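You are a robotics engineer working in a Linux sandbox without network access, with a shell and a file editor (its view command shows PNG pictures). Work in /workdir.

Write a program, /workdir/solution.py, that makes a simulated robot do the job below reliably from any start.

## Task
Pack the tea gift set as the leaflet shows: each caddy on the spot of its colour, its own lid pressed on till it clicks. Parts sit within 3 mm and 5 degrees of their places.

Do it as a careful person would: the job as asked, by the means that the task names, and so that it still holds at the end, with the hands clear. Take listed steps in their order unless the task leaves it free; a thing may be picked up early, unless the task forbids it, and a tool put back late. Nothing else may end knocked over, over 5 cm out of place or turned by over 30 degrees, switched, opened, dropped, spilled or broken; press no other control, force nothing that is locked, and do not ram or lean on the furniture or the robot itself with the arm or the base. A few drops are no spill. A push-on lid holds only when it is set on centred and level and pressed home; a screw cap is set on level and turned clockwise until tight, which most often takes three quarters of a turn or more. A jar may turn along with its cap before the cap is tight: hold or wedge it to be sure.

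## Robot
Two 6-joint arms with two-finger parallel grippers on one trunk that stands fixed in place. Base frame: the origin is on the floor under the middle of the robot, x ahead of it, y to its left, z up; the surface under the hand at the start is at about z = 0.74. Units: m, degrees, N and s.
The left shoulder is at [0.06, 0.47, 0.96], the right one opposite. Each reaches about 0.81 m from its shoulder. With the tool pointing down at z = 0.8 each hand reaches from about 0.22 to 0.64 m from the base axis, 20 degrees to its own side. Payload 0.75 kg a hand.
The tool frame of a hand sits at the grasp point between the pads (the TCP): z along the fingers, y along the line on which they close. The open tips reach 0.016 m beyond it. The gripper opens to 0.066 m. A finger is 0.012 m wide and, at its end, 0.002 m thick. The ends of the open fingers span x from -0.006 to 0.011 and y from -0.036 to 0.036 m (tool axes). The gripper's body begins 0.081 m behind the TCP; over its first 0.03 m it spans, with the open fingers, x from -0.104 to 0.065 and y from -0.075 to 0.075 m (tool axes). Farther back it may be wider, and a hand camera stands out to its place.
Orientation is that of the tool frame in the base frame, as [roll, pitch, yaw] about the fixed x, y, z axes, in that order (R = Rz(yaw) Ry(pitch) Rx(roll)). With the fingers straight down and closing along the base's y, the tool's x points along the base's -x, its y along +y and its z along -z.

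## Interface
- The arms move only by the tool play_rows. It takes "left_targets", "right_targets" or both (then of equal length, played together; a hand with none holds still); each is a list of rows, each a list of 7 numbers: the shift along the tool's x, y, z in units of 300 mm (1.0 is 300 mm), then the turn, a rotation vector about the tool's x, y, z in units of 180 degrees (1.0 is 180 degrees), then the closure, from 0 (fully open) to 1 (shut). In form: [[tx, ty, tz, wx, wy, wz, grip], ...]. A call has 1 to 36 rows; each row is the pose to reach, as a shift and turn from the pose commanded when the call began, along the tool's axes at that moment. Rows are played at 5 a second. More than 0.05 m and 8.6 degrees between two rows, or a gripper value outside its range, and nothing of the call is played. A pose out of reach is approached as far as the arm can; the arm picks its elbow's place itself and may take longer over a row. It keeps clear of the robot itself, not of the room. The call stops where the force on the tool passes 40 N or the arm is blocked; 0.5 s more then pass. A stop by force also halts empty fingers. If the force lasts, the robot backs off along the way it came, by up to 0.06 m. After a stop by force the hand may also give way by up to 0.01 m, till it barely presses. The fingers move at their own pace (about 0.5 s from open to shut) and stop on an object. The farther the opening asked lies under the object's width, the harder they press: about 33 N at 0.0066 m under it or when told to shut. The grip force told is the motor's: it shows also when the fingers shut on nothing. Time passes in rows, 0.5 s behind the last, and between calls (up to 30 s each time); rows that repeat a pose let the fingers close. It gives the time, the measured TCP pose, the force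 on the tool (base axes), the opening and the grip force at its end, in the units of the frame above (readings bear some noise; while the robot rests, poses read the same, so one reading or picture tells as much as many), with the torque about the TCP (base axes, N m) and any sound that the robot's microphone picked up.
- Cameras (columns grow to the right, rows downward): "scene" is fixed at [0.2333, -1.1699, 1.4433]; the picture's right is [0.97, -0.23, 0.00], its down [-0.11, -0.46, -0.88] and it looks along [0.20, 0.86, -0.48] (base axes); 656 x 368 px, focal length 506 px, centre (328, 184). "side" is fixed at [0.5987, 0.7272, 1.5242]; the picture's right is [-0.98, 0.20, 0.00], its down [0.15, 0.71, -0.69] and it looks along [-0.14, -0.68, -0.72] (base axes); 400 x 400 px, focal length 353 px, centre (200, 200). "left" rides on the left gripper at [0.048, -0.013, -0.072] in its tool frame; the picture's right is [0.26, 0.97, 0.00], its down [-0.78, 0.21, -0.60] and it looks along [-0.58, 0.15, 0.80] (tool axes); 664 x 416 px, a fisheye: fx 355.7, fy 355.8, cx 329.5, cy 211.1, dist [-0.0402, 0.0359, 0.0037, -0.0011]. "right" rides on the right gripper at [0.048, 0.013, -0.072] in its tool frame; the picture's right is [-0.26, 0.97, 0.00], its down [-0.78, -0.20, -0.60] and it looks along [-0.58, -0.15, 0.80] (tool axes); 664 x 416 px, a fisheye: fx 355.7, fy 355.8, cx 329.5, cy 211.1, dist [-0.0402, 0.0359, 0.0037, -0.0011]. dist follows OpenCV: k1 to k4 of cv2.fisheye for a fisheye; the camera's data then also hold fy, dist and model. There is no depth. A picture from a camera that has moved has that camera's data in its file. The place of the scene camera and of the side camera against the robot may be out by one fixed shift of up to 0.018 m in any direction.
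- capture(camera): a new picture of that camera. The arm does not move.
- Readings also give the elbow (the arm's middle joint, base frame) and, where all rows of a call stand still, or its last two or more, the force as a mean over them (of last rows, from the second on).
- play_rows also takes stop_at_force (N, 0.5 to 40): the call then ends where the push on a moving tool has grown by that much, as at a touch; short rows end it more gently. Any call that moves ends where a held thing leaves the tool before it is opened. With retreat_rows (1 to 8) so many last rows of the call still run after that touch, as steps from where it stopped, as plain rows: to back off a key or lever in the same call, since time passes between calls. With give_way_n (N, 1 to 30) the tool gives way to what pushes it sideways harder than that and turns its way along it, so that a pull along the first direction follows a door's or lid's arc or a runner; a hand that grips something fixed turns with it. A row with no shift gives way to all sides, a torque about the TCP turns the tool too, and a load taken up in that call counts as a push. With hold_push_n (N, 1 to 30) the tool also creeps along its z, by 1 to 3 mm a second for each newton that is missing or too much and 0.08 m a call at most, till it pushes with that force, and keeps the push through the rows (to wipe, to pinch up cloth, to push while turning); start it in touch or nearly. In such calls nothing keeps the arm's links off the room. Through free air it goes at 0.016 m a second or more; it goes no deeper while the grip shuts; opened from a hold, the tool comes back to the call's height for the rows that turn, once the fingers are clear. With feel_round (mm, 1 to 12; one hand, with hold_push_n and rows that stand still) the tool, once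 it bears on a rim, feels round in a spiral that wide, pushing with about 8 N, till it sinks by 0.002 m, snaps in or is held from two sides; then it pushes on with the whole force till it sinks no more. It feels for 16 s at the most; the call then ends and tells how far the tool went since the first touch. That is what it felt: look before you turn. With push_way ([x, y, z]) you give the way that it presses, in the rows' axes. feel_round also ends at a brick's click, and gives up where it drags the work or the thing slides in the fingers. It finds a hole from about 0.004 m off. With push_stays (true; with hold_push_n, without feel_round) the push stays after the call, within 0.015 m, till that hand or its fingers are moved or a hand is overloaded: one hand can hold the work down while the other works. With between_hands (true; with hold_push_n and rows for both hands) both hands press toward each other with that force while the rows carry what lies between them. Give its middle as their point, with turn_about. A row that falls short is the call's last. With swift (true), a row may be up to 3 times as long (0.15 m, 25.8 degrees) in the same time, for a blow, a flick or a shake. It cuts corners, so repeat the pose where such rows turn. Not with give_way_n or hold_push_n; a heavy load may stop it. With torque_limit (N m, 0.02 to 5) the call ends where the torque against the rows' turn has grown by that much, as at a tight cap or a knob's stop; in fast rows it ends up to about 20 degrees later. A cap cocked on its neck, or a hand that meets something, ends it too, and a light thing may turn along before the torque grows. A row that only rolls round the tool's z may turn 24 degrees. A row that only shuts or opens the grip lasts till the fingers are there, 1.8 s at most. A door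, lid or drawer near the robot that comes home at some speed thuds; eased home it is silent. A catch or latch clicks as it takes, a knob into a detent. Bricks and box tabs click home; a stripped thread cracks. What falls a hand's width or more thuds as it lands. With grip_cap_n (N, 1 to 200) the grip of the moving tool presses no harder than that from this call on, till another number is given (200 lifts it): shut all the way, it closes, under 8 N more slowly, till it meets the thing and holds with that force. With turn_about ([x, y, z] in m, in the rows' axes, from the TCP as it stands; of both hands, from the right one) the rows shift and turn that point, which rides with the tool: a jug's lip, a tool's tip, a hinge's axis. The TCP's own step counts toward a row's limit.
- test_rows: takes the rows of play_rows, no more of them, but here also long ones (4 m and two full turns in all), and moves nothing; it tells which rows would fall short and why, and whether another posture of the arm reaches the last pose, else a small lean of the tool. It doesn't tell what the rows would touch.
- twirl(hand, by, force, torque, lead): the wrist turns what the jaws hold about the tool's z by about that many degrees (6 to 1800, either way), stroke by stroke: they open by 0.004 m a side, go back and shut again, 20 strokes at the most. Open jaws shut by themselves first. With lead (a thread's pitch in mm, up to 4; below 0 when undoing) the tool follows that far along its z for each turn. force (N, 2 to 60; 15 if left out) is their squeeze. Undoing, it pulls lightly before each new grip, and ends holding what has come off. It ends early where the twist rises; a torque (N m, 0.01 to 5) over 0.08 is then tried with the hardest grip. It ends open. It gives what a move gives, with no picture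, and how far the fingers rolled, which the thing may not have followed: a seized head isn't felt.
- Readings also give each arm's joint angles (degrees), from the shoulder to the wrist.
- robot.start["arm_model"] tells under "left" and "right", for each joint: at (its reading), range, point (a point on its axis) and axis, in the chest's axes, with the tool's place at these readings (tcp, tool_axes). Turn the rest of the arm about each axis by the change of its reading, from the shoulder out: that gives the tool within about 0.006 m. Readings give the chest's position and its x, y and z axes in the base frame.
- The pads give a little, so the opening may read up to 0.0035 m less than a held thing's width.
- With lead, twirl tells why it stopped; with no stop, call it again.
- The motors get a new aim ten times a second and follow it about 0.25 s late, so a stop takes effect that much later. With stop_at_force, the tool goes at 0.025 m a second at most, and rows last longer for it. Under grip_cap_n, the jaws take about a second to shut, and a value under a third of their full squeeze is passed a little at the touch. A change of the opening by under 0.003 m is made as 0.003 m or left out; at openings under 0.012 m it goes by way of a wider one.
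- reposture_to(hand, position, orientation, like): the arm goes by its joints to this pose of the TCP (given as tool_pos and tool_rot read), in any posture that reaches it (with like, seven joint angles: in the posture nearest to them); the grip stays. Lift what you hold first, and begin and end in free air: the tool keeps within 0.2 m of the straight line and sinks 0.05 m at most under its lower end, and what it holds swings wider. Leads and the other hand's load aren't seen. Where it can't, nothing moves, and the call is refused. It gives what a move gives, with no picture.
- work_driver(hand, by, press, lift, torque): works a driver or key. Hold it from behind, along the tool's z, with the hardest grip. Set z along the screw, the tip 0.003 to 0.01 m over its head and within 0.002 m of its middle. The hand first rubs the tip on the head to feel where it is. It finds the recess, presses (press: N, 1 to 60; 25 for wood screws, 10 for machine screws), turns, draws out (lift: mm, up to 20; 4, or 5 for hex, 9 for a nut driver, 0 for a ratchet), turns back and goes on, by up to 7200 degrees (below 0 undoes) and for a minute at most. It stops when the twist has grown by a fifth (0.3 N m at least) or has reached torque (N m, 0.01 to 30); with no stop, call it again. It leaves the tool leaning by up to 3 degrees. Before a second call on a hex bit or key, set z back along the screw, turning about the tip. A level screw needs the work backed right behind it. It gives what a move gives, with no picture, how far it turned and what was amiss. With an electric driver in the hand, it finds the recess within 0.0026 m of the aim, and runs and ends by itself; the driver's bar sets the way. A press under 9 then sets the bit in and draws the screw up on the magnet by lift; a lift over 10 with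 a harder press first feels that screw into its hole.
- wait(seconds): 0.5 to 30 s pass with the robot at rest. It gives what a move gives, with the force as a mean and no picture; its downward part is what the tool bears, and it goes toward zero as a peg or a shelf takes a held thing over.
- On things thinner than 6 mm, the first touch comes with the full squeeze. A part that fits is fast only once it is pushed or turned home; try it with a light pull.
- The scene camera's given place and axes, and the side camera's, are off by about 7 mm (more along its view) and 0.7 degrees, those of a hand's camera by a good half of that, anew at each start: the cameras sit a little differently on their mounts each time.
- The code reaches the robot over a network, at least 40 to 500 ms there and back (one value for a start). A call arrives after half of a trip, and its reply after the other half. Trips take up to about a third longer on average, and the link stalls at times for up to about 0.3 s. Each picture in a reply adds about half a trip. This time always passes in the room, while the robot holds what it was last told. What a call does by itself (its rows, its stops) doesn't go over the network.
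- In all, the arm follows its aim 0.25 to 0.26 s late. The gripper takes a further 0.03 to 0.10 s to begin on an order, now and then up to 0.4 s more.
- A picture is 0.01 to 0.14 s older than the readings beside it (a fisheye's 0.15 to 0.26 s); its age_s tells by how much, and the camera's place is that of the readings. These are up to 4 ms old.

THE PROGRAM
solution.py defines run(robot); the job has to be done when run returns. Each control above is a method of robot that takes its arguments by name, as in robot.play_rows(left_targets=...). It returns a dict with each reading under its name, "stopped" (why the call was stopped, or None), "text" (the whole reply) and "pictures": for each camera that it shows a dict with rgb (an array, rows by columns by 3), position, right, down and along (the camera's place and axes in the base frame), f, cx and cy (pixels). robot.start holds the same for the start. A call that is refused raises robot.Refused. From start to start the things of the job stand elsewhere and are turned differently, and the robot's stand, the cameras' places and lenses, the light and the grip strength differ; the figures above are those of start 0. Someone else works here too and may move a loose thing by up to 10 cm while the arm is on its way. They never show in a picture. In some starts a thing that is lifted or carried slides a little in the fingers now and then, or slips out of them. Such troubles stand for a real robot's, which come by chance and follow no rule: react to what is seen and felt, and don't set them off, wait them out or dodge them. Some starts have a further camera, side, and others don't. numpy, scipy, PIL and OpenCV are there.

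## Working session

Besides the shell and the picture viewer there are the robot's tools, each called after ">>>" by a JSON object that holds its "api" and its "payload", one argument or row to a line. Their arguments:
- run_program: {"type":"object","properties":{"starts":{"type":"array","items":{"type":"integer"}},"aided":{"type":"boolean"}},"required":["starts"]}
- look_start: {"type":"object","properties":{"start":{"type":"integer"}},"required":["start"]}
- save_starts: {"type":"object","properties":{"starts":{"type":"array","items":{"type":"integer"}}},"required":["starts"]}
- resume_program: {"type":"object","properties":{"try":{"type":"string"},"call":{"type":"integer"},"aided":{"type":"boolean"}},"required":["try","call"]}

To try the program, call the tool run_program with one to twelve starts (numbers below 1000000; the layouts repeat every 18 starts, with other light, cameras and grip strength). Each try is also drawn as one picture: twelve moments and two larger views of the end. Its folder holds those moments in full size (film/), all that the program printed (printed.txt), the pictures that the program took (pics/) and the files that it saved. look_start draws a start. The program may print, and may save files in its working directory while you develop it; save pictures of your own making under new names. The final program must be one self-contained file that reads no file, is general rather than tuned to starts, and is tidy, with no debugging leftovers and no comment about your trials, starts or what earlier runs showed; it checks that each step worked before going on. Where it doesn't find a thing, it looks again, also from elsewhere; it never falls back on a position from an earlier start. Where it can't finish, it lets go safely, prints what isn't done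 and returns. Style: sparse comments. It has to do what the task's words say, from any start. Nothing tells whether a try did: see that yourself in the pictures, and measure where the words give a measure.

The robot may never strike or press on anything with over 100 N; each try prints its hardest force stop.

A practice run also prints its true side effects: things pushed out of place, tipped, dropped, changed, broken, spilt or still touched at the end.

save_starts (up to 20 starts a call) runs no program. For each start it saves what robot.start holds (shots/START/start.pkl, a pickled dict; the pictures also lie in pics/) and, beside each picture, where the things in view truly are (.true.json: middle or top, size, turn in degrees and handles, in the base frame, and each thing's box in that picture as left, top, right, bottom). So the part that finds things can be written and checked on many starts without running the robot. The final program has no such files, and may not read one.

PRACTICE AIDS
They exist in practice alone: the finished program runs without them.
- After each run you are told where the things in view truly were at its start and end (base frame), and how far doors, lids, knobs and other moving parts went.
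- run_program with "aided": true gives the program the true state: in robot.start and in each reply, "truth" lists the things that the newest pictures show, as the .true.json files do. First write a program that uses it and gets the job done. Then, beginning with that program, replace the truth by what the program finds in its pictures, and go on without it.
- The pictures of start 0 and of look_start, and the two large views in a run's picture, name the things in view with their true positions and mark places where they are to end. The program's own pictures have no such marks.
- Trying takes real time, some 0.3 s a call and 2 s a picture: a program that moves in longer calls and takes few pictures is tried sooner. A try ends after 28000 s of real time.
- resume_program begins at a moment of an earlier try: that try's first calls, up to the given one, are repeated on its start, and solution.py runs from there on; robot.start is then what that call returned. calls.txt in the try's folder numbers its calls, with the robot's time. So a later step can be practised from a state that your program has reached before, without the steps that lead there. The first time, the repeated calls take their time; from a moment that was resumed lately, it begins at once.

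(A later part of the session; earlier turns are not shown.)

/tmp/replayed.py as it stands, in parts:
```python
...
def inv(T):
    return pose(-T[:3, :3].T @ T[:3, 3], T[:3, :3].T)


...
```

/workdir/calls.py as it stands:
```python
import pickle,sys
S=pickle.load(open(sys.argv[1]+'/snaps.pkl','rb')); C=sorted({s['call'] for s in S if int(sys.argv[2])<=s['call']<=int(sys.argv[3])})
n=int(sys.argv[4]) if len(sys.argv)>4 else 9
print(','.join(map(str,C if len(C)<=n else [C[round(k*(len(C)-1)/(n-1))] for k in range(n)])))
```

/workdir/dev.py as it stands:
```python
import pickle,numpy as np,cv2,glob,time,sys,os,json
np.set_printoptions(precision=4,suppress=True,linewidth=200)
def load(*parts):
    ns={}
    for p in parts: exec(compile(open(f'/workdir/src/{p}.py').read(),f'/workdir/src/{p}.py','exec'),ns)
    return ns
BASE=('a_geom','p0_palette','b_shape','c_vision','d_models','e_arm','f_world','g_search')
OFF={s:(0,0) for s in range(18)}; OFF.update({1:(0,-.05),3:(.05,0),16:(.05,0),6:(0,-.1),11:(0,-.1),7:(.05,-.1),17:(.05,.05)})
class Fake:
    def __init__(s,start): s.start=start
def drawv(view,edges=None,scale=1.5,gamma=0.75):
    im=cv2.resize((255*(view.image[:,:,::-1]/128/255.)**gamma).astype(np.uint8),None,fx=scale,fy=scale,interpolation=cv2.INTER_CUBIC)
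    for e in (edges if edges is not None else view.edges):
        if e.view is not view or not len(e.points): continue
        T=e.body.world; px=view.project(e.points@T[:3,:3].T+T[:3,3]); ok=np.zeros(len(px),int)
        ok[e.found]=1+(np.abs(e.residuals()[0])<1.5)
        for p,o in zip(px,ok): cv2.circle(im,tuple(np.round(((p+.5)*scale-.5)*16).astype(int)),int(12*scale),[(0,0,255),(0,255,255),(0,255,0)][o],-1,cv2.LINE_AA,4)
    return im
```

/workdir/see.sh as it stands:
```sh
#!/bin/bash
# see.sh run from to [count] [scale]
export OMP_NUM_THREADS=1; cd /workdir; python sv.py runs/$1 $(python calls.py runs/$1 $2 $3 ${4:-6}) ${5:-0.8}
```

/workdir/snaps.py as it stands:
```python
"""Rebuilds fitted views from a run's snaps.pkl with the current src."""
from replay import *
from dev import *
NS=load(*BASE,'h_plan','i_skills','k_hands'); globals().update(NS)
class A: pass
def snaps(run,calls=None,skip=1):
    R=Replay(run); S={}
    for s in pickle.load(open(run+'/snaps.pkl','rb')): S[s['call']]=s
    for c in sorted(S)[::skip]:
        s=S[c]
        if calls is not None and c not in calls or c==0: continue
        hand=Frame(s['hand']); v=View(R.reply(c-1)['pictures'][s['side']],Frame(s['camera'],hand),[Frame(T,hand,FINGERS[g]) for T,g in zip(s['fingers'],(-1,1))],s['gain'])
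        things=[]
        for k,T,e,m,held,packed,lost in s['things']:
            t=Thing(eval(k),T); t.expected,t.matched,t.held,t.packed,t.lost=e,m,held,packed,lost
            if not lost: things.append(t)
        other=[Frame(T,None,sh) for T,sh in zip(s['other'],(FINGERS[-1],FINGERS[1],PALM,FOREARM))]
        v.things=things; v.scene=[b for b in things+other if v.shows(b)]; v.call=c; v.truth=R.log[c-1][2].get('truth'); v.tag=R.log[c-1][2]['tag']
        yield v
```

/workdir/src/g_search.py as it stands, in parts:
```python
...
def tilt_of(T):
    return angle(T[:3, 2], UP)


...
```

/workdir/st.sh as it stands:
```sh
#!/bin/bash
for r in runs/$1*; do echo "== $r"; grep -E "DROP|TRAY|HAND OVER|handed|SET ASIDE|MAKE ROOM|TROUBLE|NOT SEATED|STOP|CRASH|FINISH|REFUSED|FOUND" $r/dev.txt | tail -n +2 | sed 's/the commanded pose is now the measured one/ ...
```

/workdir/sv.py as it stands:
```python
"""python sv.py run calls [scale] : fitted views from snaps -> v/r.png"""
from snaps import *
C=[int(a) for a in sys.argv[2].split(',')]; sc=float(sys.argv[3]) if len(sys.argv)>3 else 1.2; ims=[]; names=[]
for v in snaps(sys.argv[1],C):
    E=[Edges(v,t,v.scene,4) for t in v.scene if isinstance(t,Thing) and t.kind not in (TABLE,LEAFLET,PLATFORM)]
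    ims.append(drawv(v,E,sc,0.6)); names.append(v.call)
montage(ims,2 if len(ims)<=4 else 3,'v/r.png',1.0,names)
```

```bash
cd /workdir; ./st.sh 030 170 40 | grep -v truth | cut -c1-170 | head -120
```

```text
== runs/030_start2013
[67 177s] TROUBLE the long divider doesn't go in
[540 1122s] NOT SEATED blue caddy [3.8 0.2 0. ] 43/53 est-true [ 2.2 -0.5  1.9] tilt 0.0/0
[603 1244s] FINISH MB 613 unfilled [] failures 0 lag [[[-0.1, -0.1, -0.0, -0.0, 0.1, -0.1], [-0.1, 0.1, -0.0, 0.2, 0.3, 0.1]], [[-0.1, 0.0, -0.1, -0.1, -0.0, -0.3], [-0.1
== runs/030_start2027
[334 669s] TROUBLE something has moved
[342 682s] FOUND [('blue lid', 459, 256, 0)] missing [] 1s
[633 1222s] FINISH MB 613 unfilled [] failures 1 lag [[[-0.1, -0.3, 0.2, -0.1, -0.1, -0.1], [-0.1, 0.0, 0.2, 0.1, 0.0, 0.0]], [[-0.1, -0.2, 0.2, -0.0, -0.2, -0.3], [-0.1,
== runs/030_start2028
[511 1084s] FINISH MB 612 unfilled [] failures 0 lag [[[0.0, -0.1, -0.1, -0.1, -0.1, -0.1], [-0.1, 0.1, 0.0, -0.0, 0.1, 0.1]], [[0.1, -0.0, -0.1, 0.0, -0.1, 0.0], [0.1, 0
== runs/030_start2029
[324 669s] TROUBLE something has moved
[330 681s] FOUND [('orange l', 667, 491, 1)] missing [] 1s
[562 1120s] FINISH MB 613 unfilled [] failures 1 lag [[[-0.0, -0.0, -0.1, -0.1, -0.0, -0.1], [-0.1, 0.1, 0.0, 0.1, 0.2, 0.1]], [[-0.0, -0.1, 0.0, 0.0, -0.1, -0.1], [-0.0,
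== runs/030_start2030
[339 704s] TROUBLE the black lid needs another grip
[525 1066s] FINISH MB 613 unfilled [] failures 1 lag [[[-0.0, -0.1, -0.0, -0.1, -0.1, -0.1], [-0.1, 0.0, -0.0, 0.1, 0.1, 0.1]], [[-0.1, 0.1, -0.1, -0.1, -0.1, -0.1], [0.0
== runs/030_start2031
[65 185s] FOUND [('short di', 402, -22, 0)] missing [] 6s
[248 606s] TROUBLE something has moved
[254 618s] FOUND [('cup', 445, 242, 0)] missing [] 1s
[262 649s] TROUBLE something has moved
[268 663s] FOUND [('cup', 445, 242, 0)] missing [] 1s
[278 699s] TROUBLE something has moved
[286 718s] FOUND [('cup', 445, 242, 0)] missing [] 1s
[296 753s] TROUBLE something has moved
[304 770s] FOUND [('cup', 444, 242, 0)] missing [] 1s
[317 811s] STOP row 5 (left hand): the held thing left the tool; 
[317 811s] TROUBLE the lift was stopped
[326 825s] FOUND [('black ca', 342, 299, 0)] missing [] 0s
[562 1306s] STOP row 5 (left hand): the held thing left the tool; 
[562 1306s] TROUBLE the lift was stopped
[571 1322s] FOUND [('cup', 443, 239, 0)] missing [] 1s
[669 1552s] FINISH MB 650 unfilled [] failures 6 lag [[[-0.0, -0.2, 0.0, 0.0, -0.1, -0.1], [0.0, -0.0, 0.1, 0.1, 0.2, 0.1]], [[0.2, 0.3, -0.1, 0.0, -0.1, -0.2], [0.2, 0.3
== runs/030_start2032
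[56 146s] STOP row 5 (right hand): the held thing left the tool; 
[56 146s] TROUBLE the lift was stopped
[63 159s] FOUND [('long div', 535, -219, 180)] missing [] 3s
[63 159s] TROUBLE there is no way to pack the long divider
[67 168s] FOUND [('long div', 564, -219, 179)] missing [] 6s
[67 168s] TROUBLE there is no way to pack the long divider
[71 182s] FOUND [('long div', 535, -219, 0)] missing [] 2s
[95 237s] TROUBLE the long divider doesn't go in
[180 421s] TROUBLE the short divider has caught on something
[187 431s] TROUBLE the short divider can't be set down in this grip
[189 439s] STOP row 7 (left hand): the force on the tool passed its limit at 40 N (the readings are from after the stop); 
[189 439s] TROUBLE the left arm was stopped on its way
[200 462s] TROUBLE the short divider doesn't go in
[220 506s] TROUBLE the tray has moved
[396 832s] TROUBLE something has moved
[403 854s] FOUND [('orange c', 472, 105, 0)] missing [] 1s
[424 898s] TROUBLE the fingers met something
[599 1179s] STOP row 8 (right hand): the held thing left the tool; 
[599 1179s] TROUBLE the right arm was stopped on its way
[607 1201s] FOUND [('black ca', 491, 57, 89)] missing [] 7s
[632 1266s] TROUBLE there is no way to pack the black caddy
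[638 1280s] FOUND [('black ca', 491, 57, 89)] missing [] 6s
[643 1306s] TROUBLE there is no way to pack the black caddy
[648 1323s] FOUND [('black ca', 491, 57, 90)] missing [] 2s
[656 1359s] TROUBLE the black caddy needs another grip
[661 1381s] TROUBLE there is no way to pack the black caddy
[668 1401s] FOUND [('black ca', 491, 57, 89)] missing [] 4s
[673 1423s] TROUBLE there is no way to pack the black caddy
[680 1444s] FOUND [('black ca', 491, 57, 90)] missing [] 1s
[690 1485s] TROUBLE the black caddy needs another grip
[697 1508s] TROUBLE there is no way to pack the black caddy
[697 1508s] FINISH MB 613 unfilled ['black caddy', 'green lid', 'blue lid', 'orange lid', 'black lid', 'cup', 'cup', 'cup', 'cup', 'cover'] failures 15 lag [[[-0.5, -0.6,
== runs/030_start2033
[55 154s] TROUBLE the long divider can't be set down in this grip
[69 176s] TROUBLE the long divider doesn't go in
[717 1374s] FINISH MB 612 unfilled [] failures 2 lag [[[0.0, -0.3, 0.0, 0.0, -0.0, -0.0], [0.0, -0.2, 0.1, 0.2, 0.2, 0.2]], [[-0.0, -0.1, 0.2, -0.2, -0.2, 0.0], [0.1, -0.
== runs/030_start2034
[512 1039s] FINISH MB 612 unfilled [] failures 0 lag [[[-0.0, -0.0, 0.0, -0.1, -0.2, -0.1], [0.0, 0.0, -0.0, 0.1, -0.1, 0.0]], [[-0.1, -0.0, -0.1, 0.0, -0.0, -0.2], [-0.0
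== runs/030_start2035
[64 171s] TROUBLE the long divider doesn't go in
[573 1151s] FINISH MB 612 unfilled [] failures 0 lag [[[0.0, -0.2, 0.0, -0.0, -0.1, -0.1], [0.0, 0.1, 0.1, 0.1, -0.0, 0.1]], [[0.2, -0.2, -0.0, -0.1, 0.1, 0.1], [0.2, 0.0
== runs/030_start2036
[103 246s] TROUBLE something has moved
[107 256s] FOUND [('black ca', 412, 60, 0)] missing [] 1s
[524 1028s] FINISH MB 617 unfilled [] failures 1 lag [[[0.0, -0.3, 0.0, -0.1, -0.2, -0.1], [0.1, -0.1, 0.1, 0.1, 0.1, 0.1]], [[0.1, -0.0, 0.0, -0.0, -0.2, -0.0], [0.1, 0.
== runs/030_start3004
[554 1069s] FINISH MB 613 unfilled [] failures 0 lag [[[-0.1, -0.1, -0.1, -0.0, -0.1, -0.2], [-0.1, 0.1, -0.0, 0.1, 0.3, -0.1]], [[-0.1, -0.3, 0.4, -0.0, -0.3, -0.2], [-0
```

```bash
cd /workdir && for s in 2013 2035 2033; do echo == $s; awk -F'[][ ]' '$2>=40 && $2<=85' runs/030_start$s/dev.txt | grep -v -E "FOUND|MAT|truth" | cut -c1-170 | head -28; done
```

```text
== 2013
[46 102s] PICK long divider right lean 20 x -33 cost 0.8  open 19 tilt 0 final at [ 478. -224.  765.] q [ 37.  29. 107. -24.  28.  60.]
[47 138s]  vantage right long divider True [ 463. -295.  869.]
[48 138s]  watch 155/155 moved [-0.2  0.1  0.1 -0.   0.  -0. ] est-true [-0.2 -0.4 -0. ] tilt 0.1/0
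[50 145s]  watch 131/145 moved [-0.   0.1 -0.   0.1  0.   0.1] est-true [-0.2 -0.3 -0. ] tilt 0.2/0
[52 147s]  watch 92/94 moved [-0.1  0.  -0.   0.  -0.  -0. ] est-true [-0.3 -0.3 -0. ] tilt 0.2/0
[53 149s]   settle 1 [ 0.4 -0.3] [-0.1 -0.   0.1]
[54 150s]   jaws -5 -> 2.1 22.8 [ 0.5 -0.2  0.2  0.1 -0.  -0.2]
[55 152s]  hold 92/94 moved [0. 0. 0. 0. 0. 0.] w 2.1 est-true [-0.6 -0.4 -0. ] tilt 0.3/0
[57 164s]  vantage left long divider True [423.  67. 922.]
[58 164s]  hold 119/123 moved [0.8 0.  2.1 0.  0.3 0. ] w 2.1 est-true [ 0.  -0.  -0.4] tilt 0.5/0
[64 174s]   settle 6 [ 0.7 -0.7] [0.  0.  0.1]
[65 174s]  hold 125/132 moved [-1.1 -0.  -1.1  0.  -0.3  0. ] w 2.1 est-true [ 0.7  0.1 -0.4] tilt 0.4/0
[67 177s]  hold 111/125 moved [ 2.2  0.   1.   0.   3.6 -0.1] w 2.1 est-true [ 0.4  0.2 -1. ] tilt 2.9/3
[67 177s] TROUBLE the long divider doesn't go in
[68 180s]   settle 1 [ 1.3 -1.8] [-0.2  0.2 -0. ]
[71 193s]  vantage left long divider True [446.  56. 914.]
[72 193s]  hold 145/151 moved [-0.9 -0.1 -1.5  0.   0.1  0. ] w 2.1 est-true [ 0.4  0.7 -0.3] tilt 0.5/1
[74 196s]   settle 2 [ 0.8 -0.4] [-0.   0.2  0. ]
[75 196s]  hold 136/139 moved [ 0.6  0.   1.1 -0.   0.4  0. ] w 2.1 est-true [0.5 0.6 0.2] tilt 0.5/1
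[77 199s]  hold 129/138 moved [ 0.1  0.   0.2  0.  -0.  -0. ] w 2.1 est-true [0.5 0.6 0.3] tilt 0.7/1
[78 203s]   press 3 [-0.2  0.3 -0.4 -0.2  0.1  0.2] F [2.23, 2.48, 9.97] q [ 35.  60.  45.  24.  61. -63.]
[79 203s]  hold 141/143 moved [-0.1 -0.  -0.   0.  -0.3  0. ] w 2.1 est-true [ 0.7  0.5 -0.6] tilt 0.1/0
[80 205s]   rest [-0.3 -0.1  0.4 -0.  -0.2  0. ]
[81 206s]   jaws 20 -> 19.9 0.1 [-0.1 -0.   0.   0.   0.   0. ]
[84 208s]  released 161/168 off [-0.5 -0.3 -0.2  0.1  0.2  0. ] est-true [ 0.6  0.7 -0.4] tilt 0.2/0
[84 208s] SITS long divider [ 0.6 -0.   0.1] 161/168 est-true [ 0.5  0.7 -0.2] tilt 0.1/0
[84 208s] PICK short divider right lean 20 x -26 cost 0.7  open 19 tilt 0 final at [404. -23. 765.] q [ 45.  42.  82.  22.  42. -57.]
== 2035
[46 98s] PICK long divider right lean 20 x -33 cost 0.6  open 19 tilt 0 final at [ 492. -264.  765.] q [ 32.  27. 112. -25.  28.  52.]
[47 135s]  vantage right long divider True [ 504. -337.  870.]
[48 135s]  watch 161/161 moved [-0.   0.   0.1 -0.   0.   0. ] est-true [-0.  -0.2 -0.2] tilt 0.0/0
[50 143s]  watch 84/91 moved [-0.  -0.1  0.   0.  -0.  -0. ] est-true [-0.1 -0.4 -0.2] tilt 0.0/0
[52 145s]  watch 152/156 moved [-0.   0.1  0.   0.2  0.  -0. ] est-true [-0.1 -0.3 -0.1] tilt 0.2/0
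[53 147s]   settle 1 [ 0.3 -0.2] [-0.3 -0.2 -0.1]
[54 148s]   jaws -5 -> 2.0 23.7 [ 0.7 -0.4 -0.2  0.  -0.1 -0.2]
[55 150s]  hold 152/156 moved [0. 0. 0. 0. 0. 0.] w 2.0 est-true [-0.6 -0.6 -0.2] tilt 0.4/0
[57 163s]  vantage left long divider True [437.  30. 916.]
[58 163s]  hold 95/99 moved [-1.5  0.  -0.1 -0.  -0.6 -0. ] w 2.0 est-true [-0.6 -0.2 -0.3] tilt 0.3/0
[61 169s]   settle 3 [0.9 0.2] [-0.2  0.1  0.1]
[62 169s]  hold 125/132 moved [ 0.1  0.   0.5 -0.   0.2  0. ] w 2.0 est-true [-0.2  0.4  0.5] tilt 0.4/0
[64 171s]  hold 111/119 moved [ 1.4  0.   1.  -0.   2.9 -0. ] w 2.0 est-true [ 0.   0.3 -0.2] tilt 3.2/4
[64 171s] TROUBLE the long divider doesn't go in
[65 174s]   settle 1 [ 1.7 -0.7] [ 0.  -0.1  0.2]
[68 187s]  vantage left long divider True [425.  21. 899.]
[69 187s]  hold 142/150 moved [-0.4  0.  -1.  -0.   0.   0. ] w 2.0 est-true [-0.5  0.3 -0.4] tilt 0.2/0
[70 190s]   settle 1 [ 0.8 -0.1] [ 0.1 -0.1 -0.2]
[71 190s]  hold 149/154 moved [ 0.4  0.   0.9 -0.1  0.2 -0. ] w 2.0 est-true [-0.2  0.7 -0.2] tilt 0.1/0
[73 193s]  hold 142/145 moved [ 0.4  0.   0.3 -0.   0.2 -0. ] w 2.0 est-true [ 0.   0.8 -0.2] tilt 0.4/0
[74 196s]   press 3 [-0.8  0.5  0.  -0.2 -0.3  0.1] F [5.52, 4.36, 9.72] q [ 31.  56.  54.  21.  62. -69.]
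[75 196s]  hold 140/145 moved [-0.2 -0.   0.   0.  -0.2  0. ] w 2.0 est-true [ 0.1  0.6 -0.1] tilt 0.3/0
[76 199s]   rest [ 0.1  0.1 -0.   0.   0.   0. ]
[77 200s]   jaws 20 -> 20.0 0.1 [-0.   0.   0.2  0.   0.   0. ]
[80 202s]  released 145/154 off [-0.5 -0.5 -0.1  0.  -0.1 -0. ] est-true [-0.5  0.5 -0.3] tilt 0.1/0
[80 202s] SITS long divider [ 0.7 -0.   0.1] 145/154 est-true [-0.5  0.5 -0.2] tilt 0.0/0
[80 202s] PICK short divider right lean 28 x -40 cost 1.0  open 19 tilt 0 final at [415. -65. 765.] q [ 37.  36.  96.  38.  39. -83.]
[82 218s]  vantage right short divider True [343. -89. 874.]
== 2033
[46 103s] PICK long divider right lean 47 x -106 cost 2.9  open 19 tilt 0 final at [ 535. -171.  765.] q [ 54.  34. 115. -92.  36. 136.]
[47 138s]  vantage right long divider True [ 522. -242.  869.]
[48 138s]  watch 164/166 moved [-0.1  0.1  0.1 -0.  -0.   0. ] est-true [-0.3 -0.2 -0.1] tilt 0.1/0
[50 147s]  watch 87/87 moved [ 0.  -0.1  0.   0.   0.  -0. ] est-true [-0.2 -0.3 -0.1] tilt 0.1/0
[52 149s]  watch 70/72 moved [-0.1 -0.1 -0.  -0.  -0.  -0.1] est-true [-0.3 -0.4 -0.1] tilt 0.1/0
[53 151s]   settle 1 [0.5 0.6] [ 0.2  0.2 -0.1]
[54 152s]   jaws -5 -> 1.8 33.3 [ 0.9  0.2  0.4  0.4 -0.2 -0.2]
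[55 154s]  hold 70/72 moved [0. 0. 0. 0. 0. 0.] w 1.8 est-true [-1.3 -1.8 -1.2] tilt 0.6/1
[55 154s] TROUBLE the long divider can't be set down in this grip
[55 154s] TROUBLE the long divider can't be set down in this grip
[55 154s] TROUBLE the long divider can't be set down in this grip
[57 162s]  vantage left long divider True [521.   0. 887.]
[58 162s]  hold 142/148 moved [-1.7  0.4 -0.6 -0.2 -0.1 -0.2] w 1.8 est-true [ 0.1 -1.2 -0.4] tilt 0.3/1
[63 170s]   settle 5 [ 0.9 -0.2] [-0.1 -0.1  0.1]
[64 170s]  hold 141/180 moved [ 0.6  0.2  1.  -0.1  0.4 -0.1] w 1.8 est-true [-0.5 -1.3 -0.7] tilt 0.3/1
[66 173s]   settle 2 [0.6 0.5] [-0.1 -0.1 -0. ]
[67 173s]  hold 168/185 moved [ 0.   0.2  0.3 -0.1 -0.2 -0.1] w 1.8 est-true [ 0.1 -1.3 -0.2] tilt 0.4/1
[69 176s]  hold 177/182 moved [-0.   0.  -0.5  0.  -0.2 -0. ] w 1.8 est-true [-0.7 -0.5 -0.7] tilt 1.2/1
[69 176s] TROUBLE the long divider doesn't go in
[70 179s]   settle 1 [ 0.6 -1.5] [-0.1  0.1  0.1]
[73 194s]  vantage left long divider True [521. -42. 873.]
[74 194s]  hold 157/162 moved [ 1.   0.1  0.7 -0.   0.3 -0.1] w 1.8 est-true [-0.3 -0.8  0.3] tilt 0.2/1
[84 207s]   settle 10 [ 0.9 -0.2] [ 0.   0.1 -0.1]
[85 207s]  hold 166/180 moved [-1.   0.1 -0.4 -0.  -0.2 -0.1] w 1.8 est-true [-0.6 -1.8 -0.6] tilt 0.2/1
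```

```bash
cd /workdir && for n in 023 027 028 029 030; do echo $n $(grep -l "long divider doesn't go in" runs/$n*/dev.txt | wc -l) $(grep -l -E "short divider (doesn't go in|has caught|jams)" runs/$n*/dev.txt | wc -l) of $(ls -d runs/$n* | wc -l); done; awk -F'[][ ]' '$2>=160 && $2<=225' runs/030_start2032/dev.txt | grep -v -E "MAT|truth" | cut -c1-175
```

```text
023 1 0 of 10
027 2 0 of 10
028 0 0 of 10
029 1 3 of 10
030 4 1 of 12
[160 384s]   settle 6 [ 0.8 -1.3] [0.1 0.3 0. ]
[161 385s]   jaws -5 -> 1.8 26.0 [-0.2  0.1  0.2  0.  -0.1 -0.1]
[162 387s]  hold 90/94 moved [0. 0. 0. 0. 0. 0.] w 1.8 est-true [-0.9  1.2 -0.1] tilt 0.8/1
[164 399s]  vantage right short divider True [583. -90. 920.]
[165 399s]  hold 95/96 moved [-0.8 -0.   0.1  0.  -0.2 -0. ] w 1.8 est-true [-0.4  0.8  0.1] tilt 0.4/0
[174 412s]   settle 9 [ 0.3 -0.7] [-0.1  0.3  0.1]
[175 412s]  hold 83/92 moved [-0.   0.  -0.2 -0.  -0.1 -0. ] w 1.8 est-true [-0.2  0.   0.3] tilt 0.2/0
[177 415s]  hold 83/89 moved [ 0.1  0.  -0.6 -0.  -0.2 -0. ] w 1.8 est-true [-0.9 -0.3  0.1] tilt 0.2/1
[178 419s]   press 3 [ 3.  -2.7  6.2 -0.6 -0.5  0.2] F [3.67, -4.56, 12.06] q [-46.  62.  41.  21.  59. -57.]
[179 419s]  hold 53/65 moved [-4.5  0.  -3.   0.  -6.8 -0.1] w 1.8 est-true [-3.4  2.3  0. ] tilt 7.3/8
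[180 421s]   rest [ 1.2 -0.9  3.4  0.1  0.2 -0.1]
[180 421s] TROUBLE the short divider has caught on something
[187 431s]   settle 7 [ 0.6 -4.3] [ 0.3  0.5 -0.1]
[187 431s] TROUBLE the short divider can't be set down in this grip
[187 431s] TROUBLE the short divider can't be set down in this grip
[189 439s] STOP play_rows stopped in row 7 (left hand): the force on the tool passed its limit at 40 N (the readings are from after the stop); the commanded pose is now the me
[189 439s] TEXT stopped in row 7 (left hand): the force on the tool passed its limit at 40 N (the readings are from after the stop); the commanded pose is now the measured one
[189 439s] TROUBLE the left arm was stopped on its way
[192 452s]  vantage right short divider True [ 329. -120.  901.]
[193 452s]  hold 60/61 moved [ 1.9 -0.2  2.6  0.1  2.6  0.1] w 1.8 est-true [ 8.2  3.3 -0.2] tilt 2.0/2
[197 459s]   settle 4 [0.9 1.5] [-0.1 -0.2  0. ]
[198 459s]  hold 87/89 moved [ 0.2 -0.  -0.4  0.1  0.1 -0. ] w 1.8 est-true [ 8.9  2.7 -0.7] tilt 0.3/0
[200 462s]  hold 81/89 moved [ 0.2 -0.   0.1  0.   0.1 -0. ] w 1.8 est-true [ 8.3  3.1 -0.3] tilt 0.9/1
[200 462s] TROUBLE the short divider doesn't go in
[202 468s]   settle 2 [ 1.  -0.6] [-0.1  0.2 -0.2]
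[205 479s]  vantage right short divider True [ 339. -103.  898.]
[206 479s]  hold 92/96 moved [ 0.8 -0.1  1.1  0.1  0.3 -0. ] w 1.8 est-true [ 9.   4.3 -0.5] tilt 0.1/0
[207 482s]   settle 1 [0.8 1.3] [-0.1  0.   0. ]
[208 482s]  hold 92/93 moved [-0.6  0.1 -1.  -0.  -0.5 -0.1] w 1.8 est-true [8.5 4.4 0. ] tilt 0.6/0
[210 485s]  hold 60/61 moved [-0.1  0.  -0.4  0.   0.2 -0. ] w 1.8 est-true [ 8.3  4.3 -0.5] tilt 1.0/1
[211 488s]   press 3 [-0.3  1.9  0.   0.3 -0.3 -0.1] F [-1.07, 1.13, 5.67] q [-45.  46.  75. -25.  44.  58.]
[212 488s]  hold 64/64 moved [-0.2  0.  -0.2 -0.  -0.4 -0.1] w 1.8 est-true [ 9.   4.4 -0.3] tilt 0.4/1
[213 491s]   rest [-0.2  0.   0.   0.1  0.   0. ]
[214 492s]   jaws 20 -> 20.0 0.0 [-0.  -0.1  0.3 -0.1 -0.1 -0.2]
[217 494s]  released 71/71 off [ 0.   0.   0.4 -0.1 -0.  -0. ] est-true [ 7.9  4.3 -0. ] tilt 0.2/0
[219 506s]  vantage left tray True [544.  22. 873.]
[220 506s] TROUBLE the tray has moved
[221 511s]  vantage left tray True [501.  24. 890.]
[224 524s]  vantage right tray True [502. -37. 897.]
[225 524s] AUDIT [('long di', 0.1, '143/146'), ('short d', 0.7, '49/50')]
[225 524s] PICK short divider left lean 20 x -38 cost 0.8  open 19 tilt 0 final at [424. -16. 765.] q [-45.  47.  72. -21.  48.  53.]
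```

```bash
cd /workdir && ./see.sh 030_start2032 174 194 4 0.9; python3 - <<'EOF'
import pickle,numpy as np
np.set_printoptions(precision=3,suppress=True,linewidth=200)
s,L=pickle.load(open('/workdir/runs/030_start2032/calls.pkl','rb'))
for i in range(174,193):
    n,k,r=L[i]
    T=[t for t in r.get('truth') or [] if 'div' in t['name']]
    print(i+1,n,len(k.get('left_targets',[])),r.get('left_tool_pos'),r.get('left_ft_force'),[(np.round(t['centre'],3).tolist(),t['tilt'],t.get('turn')) for t in T if t['centre'][0]>.5] if n=='capture' else '')
EOF
```

```text
175 capture 0 None None [([0.59, -0.021, 0.773], 0, None), ([0.59, 0.046, 0.807], 0, None), ([0.59, -0.02, 0.773], 0, None)]
176 play_rows 6 [0.5549, 0.0502, 0.818] [-10.3, 9.3, 6.2] 
177 capture 0 None None [([0.59, -0.021, 0.773], 0, None), ([0.592, 0.045, 0.8], 1, None), ([0.59, -0.02, 0.773], 0, None)]
178 play_rows 10 [0.5559, 0.0493, 0.7971] [3.5, -4.5, 12.3] 
179 capture 0 None None [([0.594, -0.023, 0.773], 0, None), ([0.593, 0.043, 0.784], 8, None), ([0.594, -0.023, 0.773], 0, None)]
180 play_rows 3 [0.5571, 0.0483, 0.8005] [-5.9, 6.6, -1.5] 
181 play_rows 5 [0.5555, 0.0501, 0.8221] [2.5, -2.8, -6.3] 
182 play_rows 4 [0.555, 0.0504, 0.8228] [6.1, -6.8, -5.6] 
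183 play_rows 4 [0.5546, 0.0503, 0.823] [1.1, -0.9, -5.5] 
184 play_rows 4 [0.5558, 0.0495, 0.8262] [6.5, -6.4, -5.2] 
185 play_rows 3 [0.5565, 0.0492, 0.829] [3.9, -3.8, -5.5] 
186 play_rows 3 [0.5572, 0.048, 0.8306] [11.1, -11.6, -7.0] 
187 play_rows 3 [0.5572, 0.0481, 0.8318] [4.7, -5.0, -5.6] 
188 play_rows 0 [0.5573, 0.0476, 0.8349] [4.1, -3.7, -5.3] 
189 play_rows 32 [0.5441, 0.0597, 0.8295] [2.5, -2.1, -0.2] 
190 reposture_to 0 [0.5443, 0.0595, 0.8296] [7.8, -7.8, -2.1] 
191 play_rows 32 [0.4246, 0.0213, 0.8233] [-1.3, 1.5, 0.6] 
192 play_rows 0 [0.4247, 0.0213, 0.8228] [-1.9, 1.8, 0.5] 
193 capture 0 None None [([0.581, -0.007, 0.773], 0, None), ([0.581, -0.007, 0.773], 0, None)]
```

View /workdir/v/r.png

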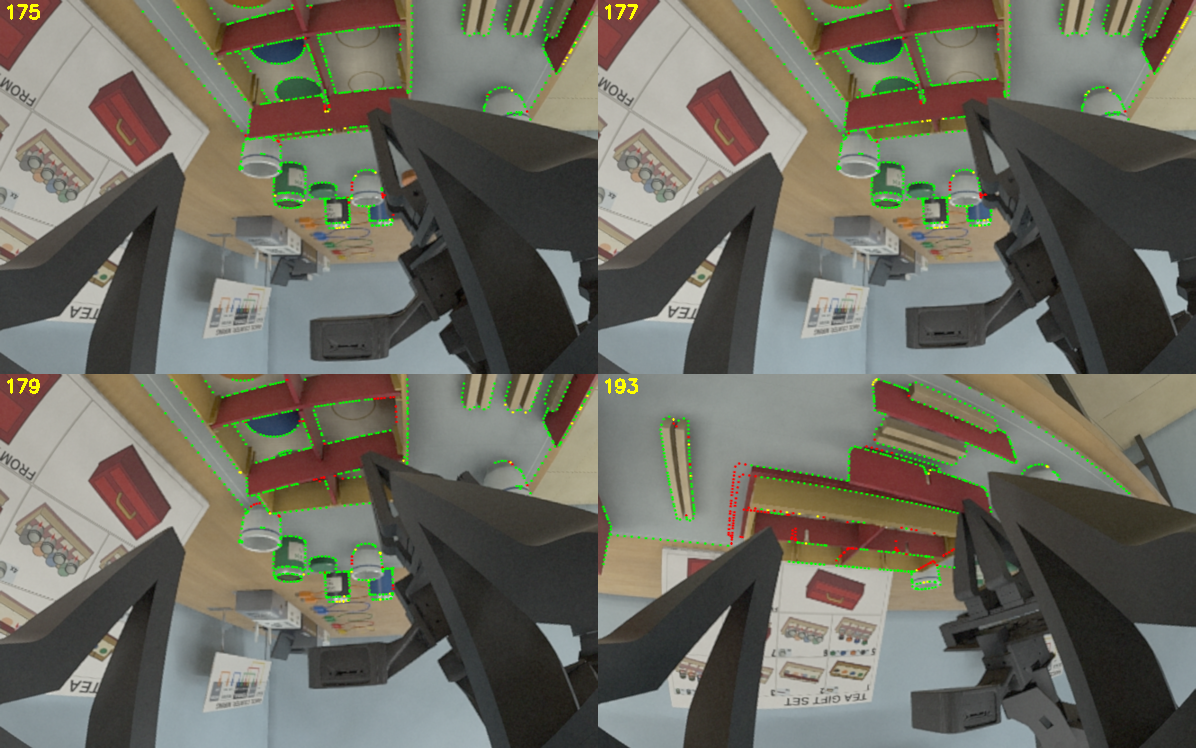

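```bash
cd /workdir && cat src/d_models.py | head -130; cat t64.py
```

```text
# ---------------------------------------------------------------- the parts of the set

PITCH = 66
FLOOR = 8
ROW = 33


class Kind:
    """What a thing is: its family and colour, its shape in its own frame and its weight in newtons."""

    def __init__(self, family, shape, weight=0.0, colour=""):
        self.family, self.shape, self.weight, self.colour = family, shape, weight, colour
        self.name = f"{colour} {family}".strip()
        self.round = family in ("caddy", "lid", "cup")
        self.height = shape.high[2]


def finger_shape(sign):
    shape = Shape().prism([(-1.2, 0, 16.75), (8.8, 0, 16.75), (8.8, sign * 1.65, 16.75), (-1.2, sign * 1.65, 16.75)],
                          [(-15.8, sign * 4, -25), (17.3, sign * 4, -25), (17.3, sign * 19.5, -25),
                           (-15.8, sign * 19.5, -25)], "finger")
    near = [(-16.8, 3.5, -24), (17.8, 3.5, -24), (17.8, 20, -24), (-16.8, 20, -24)]
    far = [(-24, 3.5, -75), (31, 3.5, -75), (31, 25, -75), (-24, 25, -75)]
    shape.prism(np.multiply(near, [1, sign, 1]), np.multiply(far, [1, sign, 1]), "hidden", edges=False)
    knuckle = [(20, -39), (26, -44), (30.5, -51), (31.5, -57), (28, -64), (20, -64)]
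    return shape.prism([(x, sign * 3.5, z) for x, z in knuckle], [(x, sign * 25, z) for x, z in knuckle],
                       "hidden", edges=False).done(2)


def palm_shape():
    shape = Shape().box((-30, 30), (-75, 75), (-115, -78), "hidden").box((-32, 32), (-32, 32), (-230, -115), "hidden")
    camera = [(56, -66), (68, -82), (52, -94), (40, -78)]
    shape.prism([(x, -26, z) for x, z in camera], [(x, 26, z) for x, z in camera], "hidden")
    return shape.box((-104, -45), (-26, 26), (-160, -105), "hidden").done(12)


def tray_shape(colours):
    shape = Shape().box((-75.8, 75.8), (-141.9, 141.9), (0, 7.9), "red")
    shape.box((-66.2, 66.2), (-132.2, 132.2), (7.9, FLOOR), "cream")
    profile = [(66.2, 132.2, 7.9), (70.2, 136.3, 7.9), (70.2, 136.3, 36.6), (67.6, 133.7, 39.6), (66.2, 132.2, 39.6)]
    for s in (-1, 1):
        shape.prism([(s * x, -y, z) for x, y, z in profile], [(s * x, y, z) for x, y, z in profile], "gold")
        shape.prism([(-x, s * y, z) for x, y, z in profile], [(x, s * y, z) for x, y, z in profile], "gold")
        shape.box((-5.5, 5.5), (s * 127.7, s * 132.2), (FLOOR, 39.6), "hidden", edges=False)
        for y in (-PITCH, 0, PITCH):
            shape.box((s * 61.7, s * 66.2), (y - 5.5, y + 5.5), (FLOOR, 39.6), "hidden", edges=False)
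    for k, colour in enumerate(colours):
        shape.cone((FLOOR, FLOOR + 0.05), (22.5, 22.5), colour, at=(ROW, (1.5 - k) * PITCH), rims=(1,))
    return shape.done(6)


def divider_shape(length, notches, from_top):
    def plate(outline):
        shape.prism([(x, -1.5, z) for x, z in outline], [(x, 1.5, z) for x, z in outline], "red")

    shape, cuts = Shape(), [-length / 2, *(n + d for n in notches for d in (-2, 2)), length / 2]
    for a, b in zip(cuts[::2], cuts[1::2]):
        sides = []
        for x, inward in ((a, 1), (b, -1)):
            if x in (cuts[0], cuts[-1]):
                side = [(2.2, 0), (0, 3), (0, 31.7)]
            else:
                side = [(0, 0), (0, 26), (1.8, 31.7)] if from_top else [(1.8, 0), (0, 5.7), (0, 31.7)]
            sides += [(x + inward * back, z) for back, z in side[::inward]]
        plate(sides)
    for n in notches:
        low, high = (0, 15) if from_top else (16.5, 31.7)
        plate([(n - 2, low), (n + 2, low), (n + 2, high), (n - 2, high)])
    return shape.done(2)


def holder_shape(length):
    xs = (-length / 2, length / 2)
    return Shape().box(xs, (2.7, 10), (0, 12), "holder").box(xs, (-10, -2.7), (0, 12), "holder").done(5)


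def caddy_shape(colour, closed):
    shape = Shape().cone((0, 7), (23.8, 23.8), colour, rims=(0,)).cone((7, 38), (23.8, 23.8), colour + " side", rims=())
    if closed:
        return shape.cone((38, 60.5), (23.8, 23.8), colour, rims=(1,)).cone((60.5, 61.4), (23.8, 23.2), colour).done(3)
    shape.cone((38, 47.5), (23.8, 23.8), colour, rims=(1,)).cone((47.5, 55), (22, 22), "tin", rims=(0,))
    return shape.cone((55, 57.2), (22, 20.3), "tin", top="mouth", rims=(1,)).done(3)


def lid_shape(colour):
    return Shape().cone((0, 13), (23.8, 23.8), colour).cone((13, 13.9), (23.8, 23.2), colour, rims=(1,)).done(3)


def cup_shape():
    shape = Shape().cone((0, 3), (15.9, 16.5), "china").cone((3, 13.1), (16.5, 23.1), "china", rims=(1,))
    shape.cone((13.1, 37.4), (23.1, 24.4), "china", rims=(1,)).cone((37.4, 40.5), (24.4, 24.6), "stripe", rims=(1,))
    shape.cone((40.5, 46.8), (24.6, 25), "china", top="rim", rims=(1,))
    return shape.cone((46.8, 46.85), (22, 22), "bowl", rims=(1,)).done(3)


def cover_shape():
    shape = Shape().box((-140.1, 140.1), (-74.1, 74.1), (0, 69), "red")
    for s in (-1, 1):
        shape.box((-127.3, 127.3), (s * 12, s * 61.2), (69, 69.05), "any")
    turn = (np.arange(8) + 0.5) * np.pi / 4
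    u, v = 6.2 * np.cos(turn), 6.2 * np.sin(turn)
    rings = [np.column_stack([x + u * math.cos(tilt * DEG), v, z + u * math.sin(tilt * DEG)])
             for x, z, tilt in ((44.3, 69, 0), (44.3, 85.5, 0), (40, 96, 45), (29.5, 100.3, 90))]
    rings += [ring * [-1, 1, 1] for ring in rings[::-1]]
    for near, far in zip(rings, rings[1:]):
        shape.prism(near, far, "gold")
    return shape.done(6)


FINGERS = {sign: finger_shape(sign) for sign in (-1, 1)}
PALM = palm_shape()
FOREARM = Shape().cone((-50, 340), (50, 50), "hidden").done(12)
TABLE = Kind("table", Shape().box((-205, 500), (-580, 1200), (-39, -9), "table", edges=False).done(12))
LEAFLET = Kind("leaflet", Shape().prism([(205, -330, -9), (480, -330, -9), (480, -330, 450), (350, -330, 450)],
                                        [(205, 170, -9), (480, 170, -9), (480, 170, 450), (350, 170, 450)],
                                        "any", edges=False).done(12))
PLATFORM = Kind("platform", Shape().box((-200, 175), (-700, 700), (500, 840), "any", edges=False).done(12))
UNSEEN = Kind("unseen", Shape().box((250, 900), (-800, 800), (700, 860), "any", edges=False).done(12))
MAT = Kind("mat", Shape().box((-180, 180), (-450, 450), (-9, 0), "table", "mat").done(12))
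TRAY = Kind("tray", tray_shape(["spot"] * 4))
LONG = Kind("long divider", divider_shape(263, (-PITCH, 0, PITCH), True), 0.2)
SHORT = Kind("short divider", divider_shape(130.6, (0,), False), 0.1)
HOLDERS = {LONG: Kind("holder", holder_shape(160)), SHORT: Kind("holder", holder_shape(80))}
CADDIES = {colour: Kind("caddy", caddy_shape(colour, False), 0.6, colour) for colour in COLOURS}
CLOSED = {colour: Kind("caddy", caddy_shape(colour, True), 0.7, colour) for colour in COLOURS}
LIDS = {colour: Kind("lid", lid_shape(colour), 0.1, colour) for colour in COLOURS}
CUP = Kind("cup", cup_shape(), 0.5)
COVER = Kind("cover", cover_shape(), 1.5)
"""slot_in press sequences with more than one press"""
import glob,re,sys
n=0
for f in sorted(glob.glob('runs/02[0-9]*/dev.txt')+glob.glob('runs/01[6-9]*/dev.txt')):
    kind=None; seq=[]
    L=open(f).read().split('\n')
    for i,l in enumerate(L):
        m=re.search(r'PICK (\w+ \w+)',l)
        if m or ' released ' in l or 'TROUBLE' in l:
            if len(seq)>1: print(f[5:-8],kind,' | '.join(seq),'=>',l.split('] ',1)[1][:40])
            n+=bool(seq); seq=[]
            if m: kind=m.group(1)
        m=re.search(r'press (\d+) \[(.*?)\]',l)
        if m and kind and ('div' in kind or 'cover' in kind) and m.group(1) in('3','5','9','14'):
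            h=next((x for x in L[i+1:i+3] if ' hold ' in x),''); t=re.search(r'tilt ([\d.]+)',h); mv=re.search(r'moved \[(.*?)\]',h)
            seq.append(f"F{m.group(1)} z{float(m.group(2).split()[2]):.0f} swing {mv and mv.group(1).split()[4]} tilt {t and t.group(1)}")
print(n)
```

```bash
cd /workdir && export OMP_NUM_THREADS=1 && cat > t70.py <<'EOF'
"""drift of a held divider in the entering move and first press"""
from snaps import *
import glob
np.set_printoptions(precision=1,suppress=True,linewidth=200)
rows=[]
for run in sorted(glob.glob('runs/02[3789]*')+glob.glob('runs/03*')):
    try: S=pickle.load(open(run+'/snaps.pkl','rb')); s0,L=pickle.load(open(run+'/calls.pkl','rb'))
    except Exception: continue
    D={}
    for s in S: D[s['call']]=s
    for c in sorted(D):
        if c-2 not in D or c<3: continue
        n,k,r=L[c-2]
        if n!='play_rows' or r['tag'][-1]!='place': continue
        a,b=D[c-2],D[c]
        ha=[t for t in a['things'] if t[4]]; hb=[t for t in b['things'] if t[4]]
        if not ha or not hb or ha[0][0] not in('LONG','SHORT'): continue
        tray=[t for t in a['things'] if t[0]=='TRAY'][0][1]; tray2=[t for t in b['things'] if t[0]=='TRAY'][0][1]
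        A=inv(tray)@ha[0][1]; B=inv(tray2)@hb[0][1]
        if abs(A[0,3])>.02 or abs(A[1,3])>.08: continue
        side='left' if 'left_targets' in k else 'right'; q=np.array(r[side+'_joint angles'])
        ax=1 if ha[0][0]=='LONG' else 0
        y0=round(A[1,3]/.066)*.066
        rows.append((ha[0][0],run[5:],c,side,q[3],(A[:3,3]-[0,y0,.008])*1e3,(B[:3,3]-[0,y0,.008])*1e3,tilt_of(B),(tray2[:2,3]-tray[:2,3])*1e3))
for kind in('LONG','SHORT'):
    R=[r for r in rows if r[0]==kind]; print(kind,len(R))
    for side in('left','right'):
        for lo,hi in((0,50),(50,65),(65,200)):
            X=[r for r in R if r[3]==side and lo<=r[4]<hi]
            if X: print(' ',side,lo,hi,len(X),'start',np.mean([r[5] for r in X],0),np.std([r[5] for r in X],0),'drift',np.mean([r[6]-r[5]+np.r_[r[8],0] for r in X],0),np.std([r[6]-r[5]+np.r_[r[8],0] for r in X],0))
    for r in R:
        if r[6][2]>25 or r[7]>1.5: print('   ',r[1:5],r[5],r[6],round(r[7],1),r[8])
EOF
python t70.py | head -60
```

```text
LONG 59
  left 50 65 3 start [ 0.3  0.4 34.6] [0.2 0.1 0.3] drift [ 0.7 -1.9 -6.9] [0.6 0.1 0.5]
  right 0 50 51 start [-0.1 -0.1 35. ] [0.4 0.4 1. ] drift [ -0.6  -0.2 -13.6] [0.7 0.5 2.1]
  right 50 65 5 start [-0.  -0.2 35.2] [0.2 0.2 0.8] drift [ -0.4  -0.1 -13. ] [0.5 0.1 1.2]
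    ('023_start219', 116, 'right', np.float64(36.8)) [ 0.9  0.2 34. ] [ 1.7  1.3 29.8] 0.2 [0.1 0.1]
    ('027_start1079', 84, 'right', np.float64(43.6)) [ 0.  -0.1 34.7] [-0.4 -0.  25.1] 1.6 [-0.   0.1]
    ('027_start2013', 106, 'left', np.float64(62.9)) [ 0.2  0.5 34.4] [ 1.3 -1.4 27.8] 3.5 [ 0.2 -0.1]
    ('027_start2013', 116, 'left', np.float64(59.0)) [ 0.1  0.2 34.3] [ 0.9 -1.4 27.8] 3.1 [ 0.1 -0.1]
    ('027_start2013', 130, 'left', np.float64(54.9)) [ 0.6  0.5 35.1] [ 0.6 -1.2 27.6] 3.0 [-0.  -0.2]
    ('028_start1063', 64, 'right', np.float64(48.2)) [-0.1 -0.5 35. ] [-1.  -0.5 20.2] 1.6 [-0.4 -0.1]
    ('028_start2013', 64, 'right', np.float64(39.7)) [ 0.4  0.1 35.4] [-0.9 -0.7 19.1] 2.8 [-0.9 -0.4]
    ('028_start2021', 66, 'right', np.float64(40.9)) [-0.8 -0.4 34.1] [-0.9 -0.7 19.6] 3.3 [-0.1 -0.2]
    ('030_start2013', 67, 'right', np.float64(39.2)) [-0.3  0.2 35.7] [-0.6 -0.6 22.1] 2.9 [-0.1  0.1]
    ('030_start2032', 95, 'right', np.float64(40.1)) [-0.5  0.4 36.1] [-1.3  0.3 25.2] 2.7 [0.1 0.1]
    ('030_start2035', 64, 'right', np.float64(48.0)) [-0.2 -0.7 34.7] [-1.  -0.6 21.9] 3.2 [-0.  -0.1]
SHORT 154
  left 0 50 33 start [-0.2 -0.  35.4] [0.5 0.3 0.9] drift [ -0.3   0.3 -13.8] [0.7 0.5 2.1]
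  left 50 65 13 start [-0.1 -0.  35.6] [0.3 0.2 0.6] drift [ -0.6   0.5 -13.5] [0.3 0.3 0.8]
  right 0 50 82 start [-0.2 -0.1 35.3] [0.4 0.4 1. ] drift [ -0.3  -0.5 -14.2] [0.7 0.6 1.6]
  right 50 65 25 start [-0.4 -0.2 34.9] [0.4 0.3 0.8] drift [ -0.1  -0.2 -13. ] [0.6 0.5 1.6]
  right 65 200 1 start [-0.7  0.1 34.5] [0. 0. 0.] drift [  0.4  -0.2 -12.5] [0. 0. 0.]
    ('023_start210', 88, 'right', np.float64(44.4)) [-0.4  0.3 35.6] [ 1.2  0.1 26.3] 0.3 [0.1 0.1]
    ('028_start2021', 132, 'left', np.float64(44.7)) [-0.1 -0.3 35. ] [ 1.7 -1.  27. ] 0.7 [ 0.1 -0.1]
    ('029_start2020', 96, 'right', np.float64(40.6)) [-0.8 -0.2 34.2] [ 1.4  0.4 26.5] 0.3 [0.1 0.1]
    ('029_start2020', 199, 'right', np.float64(53.0)) [-0.4 -0.2 33.7] [ 1.2 -0.1 25.5] 0.2 [ 0.1 -0. ]
    ('029_start3005', 190, 'right', np.float64(39.8)) [-0.2  0.7 36.4] [ 1.2  0.2 23.1] 2.2 [ 0. -0.]
    ('030_start2031', 178, 'right', np.float64(51.2)) [-0.7 -0.3 33.2] [-0.5  0.6 22.6] 2.1 [ 0. -0.]
    ('030_start2032', 177, 'left', np.float64(39.5)) [-0.3 -0.  34.5] [ 1.2 -1.2 27.3] 0.2 [0.1 0. ]
```

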